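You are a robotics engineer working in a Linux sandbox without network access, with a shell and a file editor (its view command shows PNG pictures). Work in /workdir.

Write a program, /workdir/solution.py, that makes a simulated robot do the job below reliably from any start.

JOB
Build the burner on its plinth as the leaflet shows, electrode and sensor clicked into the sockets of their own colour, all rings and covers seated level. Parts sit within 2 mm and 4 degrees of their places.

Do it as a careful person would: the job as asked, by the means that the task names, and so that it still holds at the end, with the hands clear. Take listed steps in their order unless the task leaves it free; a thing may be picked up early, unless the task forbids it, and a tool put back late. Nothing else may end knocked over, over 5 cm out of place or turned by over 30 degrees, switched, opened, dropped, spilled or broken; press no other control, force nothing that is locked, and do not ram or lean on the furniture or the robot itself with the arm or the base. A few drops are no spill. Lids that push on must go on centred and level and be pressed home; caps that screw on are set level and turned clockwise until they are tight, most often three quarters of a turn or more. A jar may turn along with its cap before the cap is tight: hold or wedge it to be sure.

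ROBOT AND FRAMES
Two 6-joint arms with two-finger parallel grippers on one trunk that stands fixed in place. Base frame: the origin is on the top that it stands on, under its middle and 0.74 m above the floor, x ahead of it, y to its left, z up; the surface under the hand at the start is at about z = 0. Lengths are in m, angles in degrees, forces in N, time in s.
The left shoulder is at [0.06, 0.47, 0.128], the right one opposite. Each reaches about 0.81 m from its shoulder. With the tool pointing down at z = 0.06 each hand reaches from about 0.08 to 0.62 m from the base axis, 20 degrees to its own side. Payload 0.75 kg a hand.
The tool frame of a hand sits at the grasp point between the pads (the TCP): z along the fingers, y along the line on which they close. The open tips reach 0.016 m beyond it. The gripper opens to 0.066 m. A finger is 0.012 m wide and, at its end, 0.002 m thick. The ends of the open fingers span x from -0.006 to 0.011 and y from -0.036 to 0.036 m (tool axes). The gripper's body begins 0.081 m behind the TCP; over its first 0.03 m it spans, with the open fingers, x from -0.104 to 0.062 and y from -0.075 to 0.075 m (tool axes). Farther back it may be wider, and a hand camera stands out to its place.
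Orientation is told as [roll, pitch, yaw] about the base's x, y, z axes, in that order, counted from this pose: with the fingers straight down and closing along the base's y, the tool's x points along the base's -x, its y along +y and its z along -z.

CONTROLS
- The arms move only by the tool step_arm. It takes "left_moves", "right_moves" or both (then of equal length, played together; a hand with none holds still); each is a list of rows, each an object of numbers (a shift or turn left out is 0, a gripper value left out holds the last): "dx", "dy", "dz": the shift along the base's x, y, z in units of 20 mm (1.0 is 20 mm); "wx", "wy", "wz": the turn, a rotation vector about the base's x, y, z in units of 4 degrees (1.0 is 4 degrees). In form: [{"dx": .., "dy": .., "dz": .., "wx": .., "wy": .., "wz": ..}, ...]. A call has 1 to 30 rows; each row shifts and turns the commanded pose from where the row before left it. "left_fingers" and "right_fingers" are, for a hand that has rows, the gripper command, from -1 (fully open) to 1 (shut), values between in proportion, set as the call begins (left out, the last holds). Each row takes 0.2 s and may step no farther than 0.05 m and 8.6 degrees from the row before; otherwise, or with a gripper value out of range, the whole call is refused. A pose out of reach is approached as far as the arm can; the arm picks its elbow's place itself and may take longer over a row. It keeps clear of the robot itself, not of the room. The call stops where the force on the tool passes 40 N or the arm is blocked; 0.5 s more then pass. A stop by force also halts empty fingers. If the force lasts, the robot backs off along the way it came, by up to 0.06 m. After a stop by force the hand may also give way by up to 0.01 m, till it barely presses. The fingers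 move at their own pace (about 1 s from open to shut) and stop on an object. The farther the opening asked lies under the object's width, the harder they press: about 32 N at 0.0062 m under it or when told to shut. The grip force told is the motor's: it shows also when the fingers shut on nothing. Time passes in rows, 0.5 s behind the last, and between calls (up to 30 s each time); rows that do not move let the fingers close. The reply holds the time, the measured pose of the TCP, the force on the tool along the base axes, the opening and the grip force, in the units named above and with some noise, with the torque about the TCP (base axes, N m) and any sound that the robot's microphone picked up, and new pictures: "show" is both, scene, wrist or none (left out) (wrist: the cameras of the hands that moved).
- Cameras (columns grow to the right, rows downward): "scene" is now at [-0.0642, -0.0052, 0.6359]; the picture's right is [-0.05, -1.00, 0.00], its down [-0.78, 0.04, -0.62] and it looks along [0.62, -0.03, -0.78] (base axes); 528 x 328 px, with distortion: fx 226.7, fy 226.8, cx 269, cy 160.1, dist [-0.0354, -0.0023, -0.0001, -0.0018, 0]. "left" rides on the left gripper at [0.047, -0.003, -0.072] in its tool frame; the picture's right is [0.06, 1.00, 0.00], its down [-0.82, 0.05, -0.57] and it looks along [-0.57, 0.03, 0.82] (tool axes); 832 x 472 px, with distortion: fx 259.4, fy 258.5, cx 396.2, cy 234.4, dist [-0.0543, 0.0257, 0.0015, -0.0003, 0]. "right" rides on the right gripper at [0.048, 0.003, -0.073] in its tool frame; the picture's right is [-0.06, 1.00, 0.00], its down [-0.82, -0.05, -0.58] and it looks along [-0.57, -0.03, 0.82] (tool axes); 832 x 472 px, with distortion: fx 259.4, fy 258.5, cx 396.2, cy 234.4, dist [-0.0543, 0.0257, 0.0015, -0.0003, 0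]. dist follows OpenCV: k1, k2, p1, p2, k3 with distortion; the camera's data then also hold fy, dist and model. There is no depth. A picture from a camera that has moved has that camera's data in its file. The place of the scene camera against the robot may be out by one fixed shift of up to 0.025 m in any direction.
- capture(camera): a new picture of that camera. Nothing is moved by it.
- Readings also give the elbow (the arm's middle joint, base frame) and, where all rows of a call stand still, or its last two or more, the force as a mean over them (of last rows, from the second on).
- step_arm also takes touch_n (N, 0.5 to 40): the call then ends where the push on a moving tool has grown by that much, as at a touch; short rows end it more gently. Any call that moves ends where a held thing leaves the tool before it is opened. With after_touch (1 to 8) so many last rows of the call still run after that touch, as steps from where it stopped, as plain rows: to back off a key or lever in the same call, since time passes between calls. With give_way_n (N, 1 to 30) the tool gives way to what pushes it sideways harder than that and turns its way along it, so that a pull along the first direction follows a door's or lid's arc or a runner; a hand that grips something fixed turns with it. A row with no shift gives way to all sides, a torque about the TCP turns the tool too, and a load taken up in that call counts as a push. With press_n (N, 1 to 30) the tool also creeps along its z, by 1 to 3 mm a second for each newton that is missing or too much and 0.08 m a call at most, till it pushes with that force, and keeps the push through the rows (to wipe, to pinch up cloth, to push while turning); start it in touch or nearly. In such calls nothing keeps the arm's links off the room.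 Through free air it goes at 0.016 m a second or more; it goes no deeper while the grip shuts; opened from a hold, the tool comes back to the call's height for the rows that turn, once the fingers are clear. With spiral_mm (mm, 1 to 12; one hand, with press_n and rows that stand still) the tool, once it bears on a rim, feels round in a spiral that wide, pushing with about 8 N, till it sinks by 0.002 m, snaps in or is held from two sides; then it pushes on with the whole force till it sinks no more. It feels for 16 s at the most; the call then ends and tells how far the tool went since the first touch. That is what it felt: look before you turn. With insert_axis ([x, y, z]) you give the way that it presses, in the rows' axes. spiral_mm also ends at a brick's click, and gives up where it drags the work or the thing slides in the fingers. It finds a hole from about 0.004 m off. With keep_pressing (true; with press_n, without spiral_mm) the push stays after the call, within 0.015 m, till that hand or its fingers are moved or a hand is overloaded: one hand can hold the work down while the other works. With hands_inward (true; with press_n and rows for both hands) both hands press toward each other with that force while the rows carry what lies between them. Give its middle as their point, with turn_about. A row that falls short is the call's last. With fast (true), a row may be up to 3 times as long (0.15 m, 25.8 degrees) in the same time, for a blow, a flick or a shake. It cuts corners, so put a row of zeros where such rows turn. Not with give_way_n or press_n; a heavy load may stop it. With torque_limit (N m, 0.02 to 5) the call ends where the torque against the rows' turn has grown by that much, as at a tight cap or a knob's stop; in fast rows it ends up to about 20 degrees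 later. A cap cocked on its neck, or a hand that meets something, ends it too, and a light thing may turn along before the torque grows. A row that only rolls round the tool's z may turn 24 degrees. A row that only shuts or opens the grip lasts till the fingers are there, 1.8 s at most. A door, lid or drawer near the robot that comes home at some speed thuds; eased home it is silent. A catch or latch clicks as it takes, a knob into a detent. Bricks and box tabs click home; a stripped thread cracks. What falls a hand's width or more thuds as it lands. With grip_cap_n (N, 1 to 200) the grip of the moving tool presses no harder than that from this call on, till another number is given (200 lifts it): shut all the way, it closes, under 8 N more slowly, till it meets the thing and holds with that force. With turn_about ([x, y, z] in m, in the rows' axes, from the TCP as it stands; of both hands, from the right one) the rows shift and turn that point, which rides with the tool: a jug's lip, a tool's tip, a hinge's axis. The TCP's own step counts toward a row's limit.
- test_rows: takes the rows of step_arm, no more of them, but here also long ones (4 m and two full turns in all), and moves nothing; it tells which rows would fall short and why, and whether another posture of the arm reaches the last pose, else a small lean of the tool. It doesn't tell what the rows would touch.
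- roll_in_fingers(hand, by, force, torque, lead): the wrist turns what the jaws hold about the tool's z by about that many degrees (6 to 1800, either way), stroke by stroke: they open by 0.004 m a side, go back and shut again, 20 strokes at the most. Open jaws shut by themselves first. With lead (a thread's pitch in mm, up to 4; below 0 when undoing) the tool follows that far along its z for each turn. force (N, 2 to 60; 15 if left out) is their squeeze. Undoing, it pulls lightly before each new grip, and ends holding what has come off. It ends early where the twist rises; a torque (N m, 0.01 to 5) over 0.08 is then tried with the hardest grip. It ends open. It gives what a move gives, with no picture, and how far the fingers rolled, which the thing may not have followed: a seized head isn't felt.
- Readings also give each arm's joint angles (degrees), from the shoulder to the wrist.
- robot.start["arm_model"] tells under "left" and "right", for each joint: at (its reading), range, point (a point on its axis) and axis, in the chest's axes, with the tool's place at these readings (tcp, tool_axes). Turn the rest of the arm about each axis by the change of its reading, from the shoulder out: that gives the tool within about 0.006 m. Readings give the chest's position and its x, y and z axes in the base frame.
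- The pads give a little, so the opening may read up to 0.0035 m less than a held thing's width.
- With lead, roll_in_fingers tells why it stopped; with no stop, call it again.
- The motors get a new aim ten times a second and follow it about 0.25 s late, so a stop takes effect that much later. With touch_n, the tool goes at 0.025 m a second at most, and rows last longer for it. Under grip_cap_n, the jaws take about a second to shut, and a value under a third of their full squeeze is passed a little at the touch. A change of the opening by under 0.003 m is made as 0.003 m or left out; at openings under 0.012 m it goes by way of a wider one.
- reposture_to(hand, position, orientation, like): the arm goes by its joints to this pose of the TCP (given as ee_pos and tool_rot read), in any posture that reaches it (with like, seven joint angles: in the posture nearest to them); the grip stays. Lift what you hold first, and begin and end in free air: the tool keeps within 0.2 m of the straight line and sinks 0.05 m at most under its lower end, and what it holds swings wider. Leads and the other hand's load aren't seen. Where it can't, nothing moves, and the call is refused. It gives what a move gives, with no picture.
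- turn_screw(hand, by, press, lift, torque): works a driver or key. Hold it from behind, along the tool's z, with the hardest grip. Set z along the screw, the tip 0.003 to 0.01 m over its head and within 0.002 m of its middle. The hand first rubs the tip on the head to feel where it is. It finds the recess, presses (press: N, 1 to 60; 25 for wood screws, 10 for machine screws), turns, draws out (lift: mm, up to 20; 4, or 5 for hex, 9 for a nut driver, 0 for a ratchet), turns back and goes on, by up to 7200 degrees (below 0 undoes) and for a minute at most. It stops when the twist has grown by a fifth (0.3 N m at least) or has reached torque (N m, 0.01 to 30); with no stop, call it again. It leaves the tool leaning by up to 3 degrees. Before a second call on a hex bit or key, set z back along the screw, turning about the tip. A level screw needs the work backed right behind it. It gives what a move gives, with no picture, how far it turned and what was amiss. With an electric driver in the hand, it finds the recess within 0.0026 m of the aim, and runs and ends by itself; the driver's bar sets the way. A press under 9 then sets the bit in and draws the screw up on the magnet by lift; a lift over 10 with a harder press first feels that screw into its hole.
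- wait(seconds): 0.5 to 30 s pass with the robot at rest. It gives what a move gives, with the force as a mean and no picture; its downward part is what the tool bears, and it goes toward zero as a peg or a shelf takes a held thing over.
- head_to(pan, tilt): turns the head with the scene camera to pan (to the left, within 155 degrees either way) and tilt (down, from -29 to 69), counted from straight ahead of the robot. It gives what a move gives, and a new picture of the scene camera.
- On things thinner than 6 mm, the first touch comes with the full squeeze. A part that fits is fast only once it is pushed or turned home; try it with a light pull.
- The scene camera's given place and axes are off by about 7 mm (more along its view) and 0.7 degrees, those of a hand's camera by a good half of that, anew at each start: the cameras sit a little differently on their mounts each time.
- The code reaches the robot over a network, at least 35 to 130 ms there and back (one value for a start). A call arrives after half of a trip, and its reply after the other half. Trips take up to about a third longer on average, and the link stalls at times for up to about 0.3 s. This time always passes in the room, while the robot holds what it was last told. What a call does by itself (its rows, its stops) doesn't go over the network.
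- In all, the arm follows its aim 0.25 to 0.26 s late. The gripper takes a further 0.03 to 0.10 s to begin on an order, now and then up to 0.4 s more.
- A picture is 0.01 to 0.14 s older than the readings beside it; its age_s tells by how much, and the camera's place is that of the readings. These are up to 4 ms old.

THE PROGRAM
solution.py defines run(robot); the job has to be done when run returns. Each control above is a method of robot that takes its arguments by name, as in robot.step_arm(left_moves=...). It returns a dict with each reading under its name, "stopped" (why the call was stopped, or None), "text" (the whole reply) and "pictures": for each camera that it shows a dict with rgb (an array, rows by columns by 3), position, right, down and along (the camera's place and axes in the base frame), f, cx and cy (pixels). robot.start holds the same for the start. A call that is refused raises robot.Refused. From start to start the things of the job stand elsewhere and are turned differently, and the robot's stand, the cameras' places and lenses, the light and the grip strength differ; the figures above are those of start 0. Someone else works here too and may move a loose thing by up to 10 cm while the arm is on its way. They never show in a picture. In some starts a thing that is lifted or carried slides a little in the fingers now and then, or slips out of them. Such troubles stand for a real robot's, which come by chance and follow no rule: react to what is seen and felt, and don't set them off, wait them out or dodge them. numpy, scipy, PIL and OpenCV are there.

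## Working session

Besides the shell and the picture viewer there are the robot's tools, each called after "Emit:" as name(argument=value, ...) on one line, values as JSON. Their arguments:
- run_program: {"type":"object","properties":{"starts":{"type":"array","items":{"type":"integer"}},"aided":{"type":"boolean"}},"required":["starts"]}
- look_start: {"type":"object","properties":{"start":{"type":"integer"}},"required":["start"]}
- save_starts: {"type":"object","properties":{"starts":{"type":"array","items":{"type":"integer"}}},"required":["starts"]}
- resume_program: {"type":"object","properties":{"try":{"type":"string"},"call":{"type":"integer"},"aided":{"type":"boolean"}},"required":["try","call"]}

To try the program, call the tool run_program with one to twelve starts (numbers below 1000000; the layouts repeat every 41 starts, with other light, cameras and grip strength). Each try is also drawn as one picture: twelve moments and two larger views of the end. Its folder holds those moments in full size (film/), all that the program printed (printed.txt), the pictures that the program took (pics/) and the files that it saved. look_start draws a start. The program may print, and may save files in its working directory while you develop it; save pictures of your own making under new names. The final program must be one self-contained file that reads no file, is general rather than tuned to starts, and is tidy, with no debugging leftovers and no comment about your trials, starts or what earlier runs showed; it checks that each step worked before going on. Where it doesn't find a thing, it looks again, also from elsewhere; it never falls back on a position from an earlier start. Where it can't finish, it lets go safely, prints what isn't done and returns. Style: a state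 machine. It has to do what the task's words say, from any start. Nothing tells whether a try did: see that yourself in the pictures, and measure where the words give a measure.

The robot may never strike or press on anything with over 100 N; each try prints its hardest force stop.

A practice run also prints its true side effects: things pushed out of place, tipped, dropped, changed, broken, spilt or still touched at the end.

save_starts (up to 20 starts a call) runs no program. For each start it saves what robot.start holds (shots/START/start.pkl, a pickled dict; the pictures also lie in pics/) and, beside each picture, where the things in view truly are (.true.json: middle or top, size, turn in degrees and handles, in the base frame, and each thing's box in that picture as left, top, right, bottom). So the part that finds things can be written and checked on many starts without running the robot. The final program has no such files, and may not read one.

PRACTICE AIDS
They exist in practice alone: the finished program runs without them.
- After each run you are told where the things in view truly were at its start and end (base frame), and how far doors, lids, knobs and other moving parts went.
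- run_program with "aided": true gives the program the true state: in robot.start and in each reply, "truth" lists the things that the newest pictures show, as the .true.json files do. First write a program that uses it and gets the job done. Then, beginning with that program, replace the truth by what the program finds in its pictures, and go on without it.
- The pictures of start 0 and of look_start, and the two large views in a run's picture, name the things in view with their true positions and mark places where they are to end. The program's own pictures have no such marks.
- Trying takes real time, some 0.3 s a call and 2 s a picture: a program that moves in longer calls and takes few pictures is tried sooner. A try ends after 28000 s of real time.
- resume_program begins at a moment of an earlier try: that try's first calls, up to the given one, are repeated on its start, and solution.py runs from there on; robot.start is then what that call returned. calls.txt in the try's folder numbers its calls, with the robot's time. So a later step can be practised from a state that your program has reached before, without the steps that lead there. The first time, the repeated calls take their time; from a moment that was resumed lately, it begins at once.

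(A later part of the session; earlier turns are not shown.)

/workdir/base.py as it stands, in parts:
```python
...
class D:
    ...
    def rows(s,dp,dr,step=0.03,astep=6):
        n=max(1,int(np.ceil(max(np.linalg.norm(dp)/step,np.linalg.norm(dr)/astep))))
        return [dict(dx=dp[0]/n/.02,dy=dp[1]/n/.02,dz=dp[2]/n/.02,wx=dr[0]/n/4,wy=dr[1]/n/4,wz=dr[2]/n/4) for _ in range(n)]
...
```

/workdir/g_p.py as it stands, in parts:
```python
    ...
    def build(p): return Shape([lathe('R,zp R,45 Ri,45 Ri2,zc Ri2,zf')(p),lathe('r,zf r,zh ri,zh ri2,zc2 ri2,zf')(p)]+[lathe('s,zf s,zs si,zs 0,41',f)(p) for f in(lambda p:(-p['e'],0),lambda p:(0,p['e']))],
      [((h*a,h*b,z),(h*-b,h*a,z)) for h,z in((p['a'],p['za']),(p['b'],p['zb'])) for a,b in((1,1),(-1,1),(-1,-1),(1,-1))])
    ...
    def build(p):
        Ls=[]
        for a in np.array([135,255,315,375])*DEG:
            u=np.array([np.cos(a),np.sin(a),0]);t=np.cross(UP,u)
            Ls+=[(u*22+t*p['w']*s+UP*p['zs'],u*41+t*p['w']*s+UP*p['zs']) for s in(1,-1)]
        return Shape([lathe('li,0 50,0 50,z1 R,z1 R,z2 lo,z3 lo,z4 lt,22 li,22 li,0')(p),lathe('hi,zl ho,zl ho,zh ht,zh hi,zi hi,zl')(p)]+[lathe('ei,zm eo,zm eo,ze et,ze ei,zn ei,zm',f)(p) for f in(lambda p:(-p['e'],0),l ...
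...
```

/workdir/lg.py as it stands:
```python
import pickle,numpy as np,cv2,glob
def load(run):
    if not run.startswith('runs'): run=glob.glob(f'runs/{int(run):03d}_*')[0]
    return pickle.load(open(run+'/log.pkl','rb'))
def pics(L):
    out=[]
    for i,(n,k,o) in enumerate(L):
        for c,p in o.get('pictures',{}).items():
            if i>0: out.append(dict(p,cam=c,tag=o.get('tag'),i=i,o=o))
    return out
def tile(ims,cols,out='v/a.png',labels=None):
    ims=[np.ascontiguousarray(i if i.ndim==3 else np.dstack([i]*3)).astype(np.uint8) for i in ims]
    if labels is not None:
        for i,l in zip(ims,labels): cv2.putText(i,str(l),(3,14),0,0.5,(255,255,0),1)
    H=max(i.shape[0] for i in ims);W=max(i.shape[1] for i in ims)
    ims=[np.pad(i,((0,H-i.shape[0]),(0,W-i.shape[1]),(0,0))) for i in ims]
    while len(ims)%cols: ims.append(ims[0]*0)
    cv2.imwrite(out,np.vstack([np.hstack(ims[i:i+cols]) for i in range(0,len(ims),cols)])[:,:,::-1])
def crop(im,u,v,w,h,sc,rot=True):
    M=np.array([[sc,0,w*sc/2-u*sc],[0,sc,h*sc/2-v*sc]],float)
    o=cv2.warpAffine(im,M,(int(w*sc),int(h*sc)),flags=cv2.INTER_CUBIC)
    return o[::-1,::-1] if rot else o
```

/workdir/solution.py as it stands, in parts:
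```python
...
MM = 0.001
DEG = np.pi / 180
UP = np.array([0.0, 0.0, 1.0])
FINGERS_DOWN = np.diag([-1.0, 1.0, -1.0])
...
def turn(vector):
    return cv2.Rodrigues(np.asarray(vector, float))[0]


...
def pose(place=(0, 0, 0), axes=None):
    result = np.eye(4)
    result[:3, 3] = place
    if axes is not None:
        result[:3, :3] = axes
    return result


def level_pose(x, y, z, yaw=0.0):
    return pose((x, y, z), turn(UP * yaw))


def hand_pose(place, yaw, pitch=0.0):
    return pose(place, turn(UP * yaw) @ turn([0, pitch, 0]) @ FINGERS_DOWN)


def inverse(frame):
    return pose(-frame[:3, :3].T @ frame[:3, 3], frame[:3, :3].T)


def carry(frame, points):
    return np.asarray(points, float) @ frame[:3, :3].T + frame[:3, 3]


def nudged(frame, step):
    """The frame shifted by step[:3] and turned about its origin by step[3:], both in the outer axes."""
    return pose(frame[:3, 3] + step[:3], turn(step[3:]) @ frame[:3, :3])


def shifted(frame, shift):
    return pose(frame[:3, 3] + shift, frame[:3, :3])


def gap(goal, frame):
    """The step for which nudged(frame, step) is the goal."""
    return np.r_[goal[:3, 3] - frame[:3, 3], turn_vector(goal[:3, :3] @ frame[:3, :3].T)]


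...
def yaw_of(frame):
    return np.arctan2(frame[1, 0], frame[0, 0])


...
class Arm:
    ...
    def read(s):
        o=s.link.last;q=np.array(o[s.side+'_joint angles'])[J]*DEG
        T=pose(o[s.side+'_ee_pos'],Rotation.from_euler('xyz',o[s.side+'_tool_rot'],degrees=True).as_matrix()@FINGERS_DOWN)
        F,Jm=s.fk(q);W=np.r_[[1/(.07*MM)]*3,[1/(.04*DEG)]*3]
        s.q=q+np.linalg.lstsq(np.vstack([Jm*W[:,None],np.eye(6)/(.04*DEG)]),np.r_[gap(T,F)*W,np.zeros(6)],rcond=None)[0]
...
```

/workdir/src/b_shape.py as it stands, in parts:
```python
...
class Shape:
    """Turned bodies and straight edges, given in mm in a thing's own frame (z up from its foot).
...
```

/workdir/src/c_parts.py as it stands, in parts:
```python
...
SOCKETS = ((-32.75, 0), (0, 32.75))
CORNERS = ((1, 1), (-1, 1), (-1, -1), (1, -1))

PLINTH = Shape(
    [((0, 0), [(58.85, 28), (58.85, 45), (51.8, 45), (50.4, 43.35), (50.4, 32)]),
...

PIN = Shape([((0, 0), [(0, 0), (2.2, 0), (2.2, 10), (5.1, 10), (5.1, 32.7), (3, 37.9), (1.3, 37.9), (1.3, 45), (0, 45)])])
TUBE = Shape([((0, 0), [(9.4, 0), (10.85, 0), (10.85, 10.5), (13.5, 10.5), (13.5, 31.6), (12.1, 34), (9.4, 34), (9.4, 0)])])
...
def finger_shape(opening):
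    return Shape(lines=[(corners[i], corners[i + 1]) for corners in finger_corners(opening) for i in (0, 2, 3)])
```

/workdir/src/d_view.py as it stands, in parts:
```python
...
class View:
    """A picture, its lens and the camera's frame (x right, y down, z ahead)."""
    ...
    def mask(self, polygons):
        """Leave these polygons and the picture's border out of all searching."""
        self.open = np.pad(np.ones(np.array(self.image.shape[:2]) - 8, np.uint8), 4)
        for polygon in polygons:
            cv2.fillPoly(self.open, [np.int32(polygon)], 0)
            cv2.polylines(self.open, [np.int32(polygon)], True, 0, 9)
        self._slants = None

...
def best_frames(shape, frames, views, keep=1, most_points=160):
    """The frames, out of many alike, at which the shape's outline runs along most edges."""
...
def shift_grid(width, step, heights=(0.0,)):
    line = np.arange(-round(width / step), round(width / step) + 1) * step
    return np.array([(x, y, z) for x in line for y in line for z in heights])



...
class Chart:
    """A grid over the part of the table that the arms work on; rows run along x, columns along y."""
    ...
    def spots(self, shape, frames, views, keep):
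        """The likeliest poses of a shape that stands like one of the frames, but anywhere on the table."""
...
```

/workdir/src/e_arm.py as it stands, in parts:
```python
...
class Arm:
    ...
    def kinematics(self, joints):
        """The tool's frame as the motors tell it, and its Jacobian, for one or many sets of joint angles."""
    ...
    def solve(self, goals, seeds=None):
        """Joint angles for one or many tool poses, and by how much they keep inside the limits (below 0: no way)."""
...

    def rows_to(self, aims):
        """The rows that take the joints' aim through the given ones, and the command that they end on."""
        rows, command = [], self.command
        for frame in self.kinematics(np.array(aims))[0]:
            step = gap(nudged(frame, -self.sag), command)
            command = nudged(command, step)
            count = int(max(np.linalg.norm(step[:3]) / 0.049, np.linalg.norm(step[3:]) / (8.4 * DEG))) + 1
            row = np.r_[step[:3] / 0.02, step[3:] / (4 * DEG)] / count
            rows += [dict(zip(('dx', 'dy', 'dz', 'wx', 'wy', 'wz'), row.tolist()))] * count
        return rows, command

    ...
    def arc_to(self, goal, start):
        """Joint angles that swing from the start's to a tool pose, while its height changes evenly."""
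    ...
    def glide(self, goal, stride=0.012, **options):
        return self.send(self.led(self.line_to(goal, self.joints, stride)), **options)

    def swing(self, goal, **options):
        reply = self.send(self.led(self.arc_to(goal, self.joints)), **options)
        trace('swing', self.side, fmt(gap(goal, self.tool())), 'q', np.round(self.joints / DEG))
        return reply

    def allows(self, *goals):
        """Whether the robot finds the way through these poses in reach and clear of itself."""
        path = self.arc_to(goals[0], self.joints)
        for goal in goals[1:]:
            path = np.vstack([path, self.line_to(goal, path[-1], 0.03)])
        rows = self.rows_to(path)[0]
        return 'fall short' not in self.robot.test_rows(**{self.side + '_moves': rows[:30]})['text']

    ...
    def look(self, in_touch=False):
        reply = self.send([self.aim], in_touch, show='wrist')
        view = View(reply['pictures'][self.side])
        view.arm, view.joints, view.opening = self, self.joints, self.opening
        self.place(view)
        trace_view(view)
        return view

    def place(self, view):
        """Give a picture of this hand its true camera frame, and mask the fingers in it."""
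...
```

```bash
cd /workdir && python3 - <<'E'
p='/workdir/src/c_parts.py';s=open(p).read()
a=s.index('PLINTH = Shape(');b=s.index('PIN = Shape')
s=s[:a]+'''PLINTH_RINGS = [((0, 0), [(58.85, 28), (58.85, 45), (51.8, 45), (50.4, 43.35), (50.4, 32)]),
                ((0, 0), [(18.2, 32), (18.2, 44.75), (12.45, 44.75), (11.4, 43.9), (11.4, 32)])]
PLINTH_SOCKETS = [(socket, [(7.5, 32), (7.5, 42.4), (2.7, 42.4), (0, 42.3)]) for socket in SOCKETS]
PLINTH_SIDES = [((half * a, half * b, z), (half * -b, half * a, z))
                for half, z in ((100, 27.2), (97, 29.5)) for a, b in CORNERS]
PLINTH = Shape(PLINTH_RINGS + PLINTH_SOCKETS, PLINTH_SIDES)
PLINTH_PLAIN = Shape(PLINTH_RINGS, PLINTH_SIDES)
PLINTH_KEYS = Shape(PLINTH_SOCKETS)

'''+s[b:]
open(p,'w').write(s)
E
cat > src/f_bench.py <<'E'


# ---------------------------------------------------------------- finding the plinth and truing the arms on it

class Trouble(Exception):
    """A step did not work out."""


class Bench:
    """Both arms, trued on the plinth, and the plinth's frame."""

    # Stations from which a hand looks at the plinth: distance, spin, lean outward and lean sideways.
    FAR_STATIONS = ((0.17, 20, 12, 0), (0.12, 80, 5, 0))
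    NEAR_STATIONS = ((0.08, 90, 0, 18), (0.08, 10, 30, 0), (0.07, -80, 0, 0), (0.08, -20, 8, -18))

    def __init__(self, robot):
        self.robot = robot
        self.arms = [Arm(robot, 'left'), Arm(robot, 'right')]
        self.plinth = None
        self.views, self.bearings = [], {}

    def park(self, arm):
        """Lift the hand and take it to its own side, out of the way."""
        goal = hand_pose((0.24, 0.42 * arm.sign, 0.24), 0.0)
        tool = arm.tool()
        if np.linalg.norm(tool[:3, 3] - goal[:3, 3]) > 0.05:
            if tool[2, 3] < 0.12:
                arm.glide(shifted(tool, UP * (0.135 - tool[2, 3])))
            arm.swing(goal)

    def make_way(self, arm):
        self.park(next(other for other in self.arms if other is not arm))

    def station(self, arm, target, distance, spin, lean, side_lean=0):
        """A pose in easy reach whose fingers point at the target, or as near to it as the arm gets."""
        heading = arm.heading(target)
        outward = np.array([np.cos(heading), np.sin(heading), 0])
        axes = (turn(UP * heading) @ turn([side_lean * DEG, -lean * DEG, 0])
                @ turn(UP * spin * DEG * arm.sign) @ FINGERS_DOWN)
        goals = [pose(target - distance * axes[:, 2] + outward * way * MM, axes)
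                 for way in sorted(range(-200, 150, 10), key=abs)]
        return goals[int(np.argmax(arm.solve(goals)[1] > 6 * DEG))]

    def find_plinth(self):
        """Find the plinth roughly with the scene camera, turning the head if need be."""
        for arm in self.arms:
            self.park(arm)
        for pan in (0, 20, -20):
            view = View(self.robot.head_to(pan=pan, tilt=54)['pictures']['scene'])
            frames = Chart(3 * MM).spots(PLINTH_PLAIN, [level_pose(0, 0, 0, yaw * DEG) for yaw in range(0, 90, 4)], [view], 3)
            seen = max((fit(PLINTH_PLAIN, frame, [view], [0.01] * 3 + [DEG, DEG, 3 * DEG]) for frame in frames),
                       key=lambda sighting: sighting.match)
            trace('scene', seen.match, seen.frame[:3, 3], yaw_of(seen.frame) / DEG)
            if seen.match > 0.3:
                self.plinth = level_pose(*seen.frame[:2, 3], 0, yaw_of(seen.frame))
                return
        raise Trouble('the plinth was not found')

    def true_arm(self, arm):
        """Look at the plinth from several sides to learn where this hand and its camera really are."""
        self.make_way(arm)
        for stations, doubt in ((self.FAR_STATIONS, 0.06), (self.NEAR_STATIONS, 0.025)):
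            for station in stations:
                goal = self.station(arm, carry(self.plinth, (0, 0, 0.045)), *station)
                if arm.allows(goal):
                    arm.swing(goal)
                    self.views.append(arm.look())
            own = [view for view in self.views if view.arm is arm]
            self.find_mount(arm, own)
            for view in own:
                if view not in self.bearings:
                    self.take_bearing(view, doubt)
            self.adjust()
        for view in own:
            self.take_bearing(view, 0)
        if self.adjust() > 1 * MM or sum(view in self.bearings for view in own) < 4:
            raise Trouble(f'the {arm.side} arm could not be trued on the plinth')

    def find_mount(self, arm, views):
        """The fingers show in every picture of a hand; where they do tells how its camera is mounted."""
        for view in views:
            view.frame = arm.nominal_mount
            view.mask([])
        shape = finger_shape(views[0].opening)
        shifts = shift_grid(14 * MM, 1.4 * MM, np.arange(-18, 19, 2) * MM)
        seen = max((fit(shape, frame, views, [0.01] * 3 + [0.3 * DEG] * 3)
                    for frame in best_frames(shape, [pose(shift) for shift in shifts], views, 3, 60)),
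                   key=lambda sighting: sighting.match)
        arm.mount = inverse(seen.frame) @ arm.nominal_mount
        trace('mount', arm.side, round(seen.match, 2), fmt(gap(seen.frame, np.eye(4))))
        for view in views:
            arm.place(view)

    def take_bearing(self, view, doubt):
        """Measure the plinth's pose in one picture, searching that far round where it is expected."""
        guesses, reaches = [self.plinth], (3, 2, 2, 1.5, 1.5)
        if doubt:
            shifts = shift_grid(doubt, doubt / 16, np.linspace(-0.45, 0.45, 9) * doubt)
            guesses = best_frames(PLINTH_PLAIN, [shifted(self.plinth, shift) for shift in shifts], [view], 4)
            reaches = (8, 8, 6, 5, 4) + reaches
        seen = max((fit(PLINTH_PLAIN, guess, [view], [0.01] * 3 + [4 * DEG] * 3, reaches) for guess in guesses),
                   key=lambda sighting: sighting.match)
        trace('bearing', view.arm.side, round(seen.match, 2), seen.count, fmt(gap(seen.frame, self.plinth)))
        self.bearings.pop(view, None)
        if seen.match > 0.3 and seen.count > 150:
            scatter = np.linalg.inv(seen.certainty + 1e-3 * np.eye(6)) + np.diag([0.1 * MM] * 3 + [0.03 * DEG] * 3) ** 2
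            self.bearings[view] = (view.frame, seen.frame, np.linalg.inv(np.linalg.cholesky(scatter)))

    def adjust(self):
        """Fit joint offsets, flanges and the plinth's pose to all bearings; tells the typical misfit that is left."""
        doubts = np.array([1.5, 1, 1.5, 2.5, 2.5, 2.5] + [1.5 * MM / DEG] * 3 + [0.3] * 3) * DEG
        start = self.plinth

        def misfits(values):
            for arm, own in zip(self.arms, values[3:].reshape(2, 12) * doubts):
                arm.offsets, arm.flange = own[:6], nudged(np.eye(4), own[6:])
            self.plinth = nudged(start, np.array([values[0], values[1], 0, 0, 0, 5 * values[2]]) * 0.01)
            return [gap(camera @ inverse(view.arm.tool(view.joints) @ view.arm.mount) @ self.plinth, seen)
                    for view, (camera, seen, _) in self.bearings.items()]

        def residuals(values):
            weighted = [weight @ misfit for misfit, (_, _, weight) in zip(misfits(values), self.bearings.values())]
            return np.concatenate(weighted + [values[:3] / 4, values[3:]])

        first = np.concatenate([np.zeros(3)] + [np.r_[arm.offsets, gap(arm.flange, np.eye(4))] / doubts for arm in self.arms])
        left = misfits(least_squares(residuals, first, loss='soft_l1', ftol=1e-4).x)
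        for view in self.views:
            view.arm.place(view)
        trace('adjust', self.plinth[:2, 3], round(yaw_of(self.plinth) / DEG, 2), *[f'{np.round(a.offsets / DEG, 2)} {fmt(gap(a.flange, np.eye(4)))}' for a in self.arms], *['\n      ' + fmt(m) for m in left])
        return np.median([np.linalg.norm(misfit[:3]) for misfit in left]) if left else np.inf

    def turn_to_sockets(self):
        """Of the plinth's four quarter turns, take the one at which its sockets lie where the model has them."""
        quarters = [self.plinth @ level_pose(0, 0, 0, quarter * np.pi / 2) for quarter in range(4)]
        self.plinth = max(quarters, key=lambda frame: fit(PLINTH_KEYS, frame, self.views, [1e-4] * 6, (1.5,)).match)
        trace('quarter', yaw_of(self.plinth) / DEG, [round(fit(PLINTH_KEYS, frame, self.views, [1e-4] * 6, (1.5,)).match, 2) for frame in quarters])

    def survey(self, arm, sideways=0.0):
        """Pictures from high up that cover this arm's half of the table."""
        self.make_way(arm)
        views = []
        for x, lean in ((0.2, -5), (0.33, 0), (0.36, 15)):
            goal = hand_pose((x, (0.3 + sideways) * arm.sign, 0.26), 0.0, -lean * DEG)
            if arm.allows(goal):
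                arm.swing(goal)
                views.append(arm.look())
        return views
E
cat > harness.py <<'E'


# ================================================================ development harness
import os, pickle, time, traceback, glob
np.set_printoptions(precision=3, suppress=True, linewidth=200)
LOG = []
NOTES = None
def fmt(g): return str(np.round(g[:3] / MM, 1)) + str(np.round(g[3:] / DEG, 2))
def trace(*a):
    clock = next((o['clock'] for _, _, o in LOG[::-1] if 'clock' in o), 0)
    print(len(LOG) - 1, clock, *a, file=NOTES, flush=True)
def trace_view(v): v.call = len(LOG) - 1; VIEWS.append(v)
def trace_spots(f): pass
VIEWS = []
class Recorder:
    def __init__(s, robot, past=()):
        s.robot = robot; s.past = list(past)
        s.start = s.past.pop(0)[2] if s.past else robot.start
        s.Refused = robot.Refused if robot else RuntimeError
        LOG.append(('start', {}, s.start))
    def __getattr__(s, name):
        def call(**k):
            if s.past:
                n, k0, o = s.past.pop(0)
                assert n == name, ('replay differs', len(LOG), n, name)
            elif s.robot is None: raise KeyboardInterrupt
            else: o = getattr(s.robot, name)(**k); o['wall'] = time.time()
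            LOG.append((name, k, o))
            return o
        return call
real_run = run
def run(robot):
    global NOTES
    NOTES = open('notes.txt', 'w')
    past = pickle.load(open(RESUME[0], 'rb'))[:RESUME[1] + 1] if RESUME else ()
    try: real_run(Recorder(robot, past))
    except Exception: trace(traceback.format_exc()); print(traceback.format_exc()[-600:])
    finally: pickle.dump(LOG, open('log.pkl', 'wb'))
E
cat > build.py <<'E'
# build.py dev [extra.py] [run call] | final
import sys,glob,re
src=''.join(open(f).read() for f in sorted(glob.glob('/workdir/src/*.py')))
if sys.argv[1]=='final':
    src=''.join(l for l in src.splitlines(True) if not l.strip().startswith('trace'))
    assert 'trace' not in src
else:
    a=sys.argv[2:]
    if a and a[0].endswith('.py'): src+='\n'+open(a.pop(0)).read()
    src+='\nRESUME = %r\n'%((glob.glob(f'/workdir/runs/{a[0]}*')[0]+'/log.pkl',int(a[1])) if a else None,)
    src+=open('/workdir/harness.py').read()
compile(src,'solution.py','exec');open('/workdir/solution.py','w').write(src);print(len(src.splitlines()),'lines')
E
cat > ex9.py <<'E'
def run(robot):
    b=Bench(robot);b.find_plinth();V=[]
    for arm in b.arms:
        b.true_arm(arm);V+=b.survey(arm)
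    b.turn_to_sockets()
    for v in V: b.take_bearing(v,.012)
    b.views+=V;b.adjust()
E
python3 build.py dev ex9.py; python3 - <<'E'
import sys;sys.path.insert(0,'/workdir')
from dv import *
class R: start=pickle.load(open('shots/14/start.pkl','rb'))
b=Bench(R)
for P in((.3,-.12),(.218,-.011),(.373,-.02)):
  for a in b.arms:
    print(fmt(gap(a.kinematics(a.joints)[0],a.reading)))
    for st in b.FAR_STATIONS+b.NEAR_STATIONS:
        g=b.station(a,np.array([*P,.045]),*st);q,m=a.solve(g);print(a.side,st,g[:3,3],q/DEG,m/DEG,len(a.arc_to(g,a.joints)))
E
```

```text
801 lines
[-0.  0. -0.][-0.02 -0.02 -0.04]
left (0.17, 20, 12, 0) [ 0.28 -0.06  0.21] [67.88 42.41 28.67  0.01 96.95 19.96] 10.673470839964903 21
left (0.12, 80, 5, 0) [ 0.27 -0.05  0.16] [67.87 46.12 30.29  0.04 98.59 79.96] 12.291349495736101 21
left (0.08, 90, 0, 18) [ 0.25 -0.06  0.12] [ 76.54  54.7   24.1  -18.26 103.31  94.72] 6.102255401513643 22
left (0.08, 10, 30, 0) [ 0.28 -0.08  0.11] [67.88 30.82 72.25  0.   46.96  9.96] 21.962552909986712 22
left (0.07, -80, 0, 0) [ 0.27 -0.06  0.12] [ 67.87  50.74  31.03  -0.04  98.24 -80.05] 13.029773374594404 21
left (0.08, -20, 8, -18) [ 0.3  -0.06  0.12] [ 59.11  49.5   34.61  18.96  90.53 -27.74] 16.49975321871931 21
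[ 0.  0. -0.][-0.01 -0.03  0.03]
right (0.17, 20, 12, 0) [ 0.28 -0.15  0.21] [55.56 -2.11 96.58  0.02 73.57 19.94] 48.42872631758352 12
right (0.12, 80, 5, 0) [ 0.29 -0.13  0.16] [55.56  8.1  92.11  0.05 74.8  79.93] 47.19986875923667 13
right (0.08, 90, 0, 18) [ 0.32 -0.13  0.12] [44.05 17.21 89.45 18.1  77.68 73.86] 44.316388830673105 13
right (0.08, 10, 30, 0) [ 0.28 -0.14  0.11] [ 55.57  -5.24 124.13   0.03  31.15   9.92] 6.1501321343095405 13
right (0.07, -80, 0, 0) [ 0.3  -0.12  0.12] [ 55.58  15.42  91.38  -0.04  73.21 -80.03] 48.20560384035564 16
right (0.08, -20, 8, -18) [ 0.27 -0.12  0.12] [ 68.15  10.67  99.51 -21.    67.26   0.29] 42.26323894141805 14
[-0.  0. -0.][-0.02 -0.02 -0.04]
left (0.17, 20, 12, 0) [0.21 0.02 0.21] [71.83 13.81 75.9   0.01 78.33 19.96] 43.674350995237674 19
left (0.12, 80, 5, 0) [ 0.21 -0.    0.16] [71.83 24.53 67.89  0.04 82.58 79.95] 39.42054353925147 20
left (0.08, 90, 0, 18) [ 0.19 -0.02  0.12] [ 81.52  33.59  62.9  -17.73  86.79 101.16] 32.40845881428496 21
left (0.08, 10, 30, 0) [0.21 0.03 0.11] [ 71.83   7.17 108.72   0.    34.15   9.96] 9.152258383596227 20
left (0.07, -80, 0, 0) [ 0.22 -0.01  0.12] [ 71.83  31.75  65.34  -0.04  82.91 -80.04] 34.24619895070514 21
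left (0.08, -20, 8, -18) [0.24 0.01 0.12] [ 61.4   25.5   76.98  19.93  73.75 -35.48] 40.50236516138951 20
[ 0.  0. -0.][-0.01 -0.03  0.03]
right (0.17, 20, 12, 0) [ 0.21 -0.04  0.21] [71.01  9.59 81.8   0.02 76.65 19.94] 45.35073187306943 16
right (0.12, 80, 5, 0) [ 0.21 -0.02  0.16] [71.01 20.02 74.96  0.05 80.03 79.93] 41.97108358219567 17
right (0.08, 90, 0, 18) [ 0.24 -0.02  0.12] [60.91 28.96 70.78 17.87 83.85 77.36] 37.04279127889522 17
right (0.08, 10, 30, 0) [ 0.2  -0.05  0.11] [ 71.01   3.63 113.41   0.03  33.     9.93] 7.999666556793791 17
right (0.07, -80, 0, 0) [ 0.22 -0.01  0.12] [ 71.02  27.21  72.95  -0.04  79.85 -80.04] 38.78807187839251 18
right (0.08, -20, 8, -18) [ 0.19 -0.01  0.12] [ 81.92  21.52  83.34 -20.24  71.68  -3.3 ] 44.478778722560925 18
[-0.  0. -0.][-0.02 -0.02 -0.04]
left (0.17, 20, 12, 0) [0.35 0.01 0.21] [57.44 32.1  47.12  0.01 88.82 19.96] 29.121128589926588 18
left (0.12, 80, 5, 0) [ 0.37 -0.01  0.16] [ 57.44  49.    24.82   0.04 101.19  79.96] 6.81669679807152 19
left (0.08, 90, 0, 18) [ 0.34 -0.02  0.12] [ 66.19  51.11  31.03 -18.04 100.17  95.86] 13.025442141193622 20
left (0.08, 10, 30, 0) [0.35 0.01 0.11] [57.45 20.17 89.66  0.   40.2   9.96] 15.199974477295376 19
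left (0.07, -80, 0, 0) [ 0.37 -0.01  0.12] [ 57.44  53.55  25.63  -0.04 100.83 -80.05] 7.629118202745763 20
left (0.08, -20, 8, -18) [0.39 0.   0.12] [ 48.43  43.56  45.67  19.04  85.76 -29.65] 22.43595254640829 19
[ 0.  0. -0.][-0.01 -0.03  0.03]
right (0.17, 20, 12, 0) [ 0.35 -0.05  0.21] [55.18 23.09 61.95  0.02 83.01 19.94] 38.993187114316896 15
right (0.12, 80, 5, 0) [ 0.37 -0.03  0.16] [55.18 35.09 50.28  0.05 89.63 79.94] 30.909399659944473 16
right (0.08, 90, 0, 18) [ 0.39 -0.03  0.12] [46.22 45.32 41.94 17.9  95.37 82.26] 20.680732111665577 16
right (0.08, 10, 30, 0) [ 0.35 -0.05  0.11] [55.18 14.33 98.56  0.02 37.15  9.93] 12.148518768585438 16
right (0.07, -80, 0, 0) [ 0.37 -0.02  0.11] [ 55.19  43.02  45.46  -0.04  91.52 -80.04] 22.978807732488942 17
right (0.08, -20, 8, -18) [ 0.35 -0.01  0.12] [ 64.78  34.48  61.88 -19.42  79.23  -7.53] 31.515132556374148 17
```

```bash
cd /workdir && python3 - <<'E'
p='/workdir/src/e_arm.py';s=open(p).read()
s=s.replace('''    def rows_to(self, aims):
''','''    def rows_to(self, aims, split=True):
''').replace('''(8.4 * DEG))) + 1
            row''','''(8.4 * DEG))) * split + 1
            row''').replace('''        rows = self.rows_to(path)[0]
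        return 'fall short' not in self.robot.test_rows(**{self.side + '_moves': rows[:30]})['text']''','''        rows = self.rows_to(path[::-(len(path) // 30 + 1)][::-1], split=False)[0]
        text = self.robot.test_rows(**{self.side + '_moves': rows})['text']
        trace('allows', text) if 'fall short' in text else None
        return 'fall short' not in text''')
open(p,'w').write(s)
E
python3 build.py dev ex9.py
```

```text
803 lines
```

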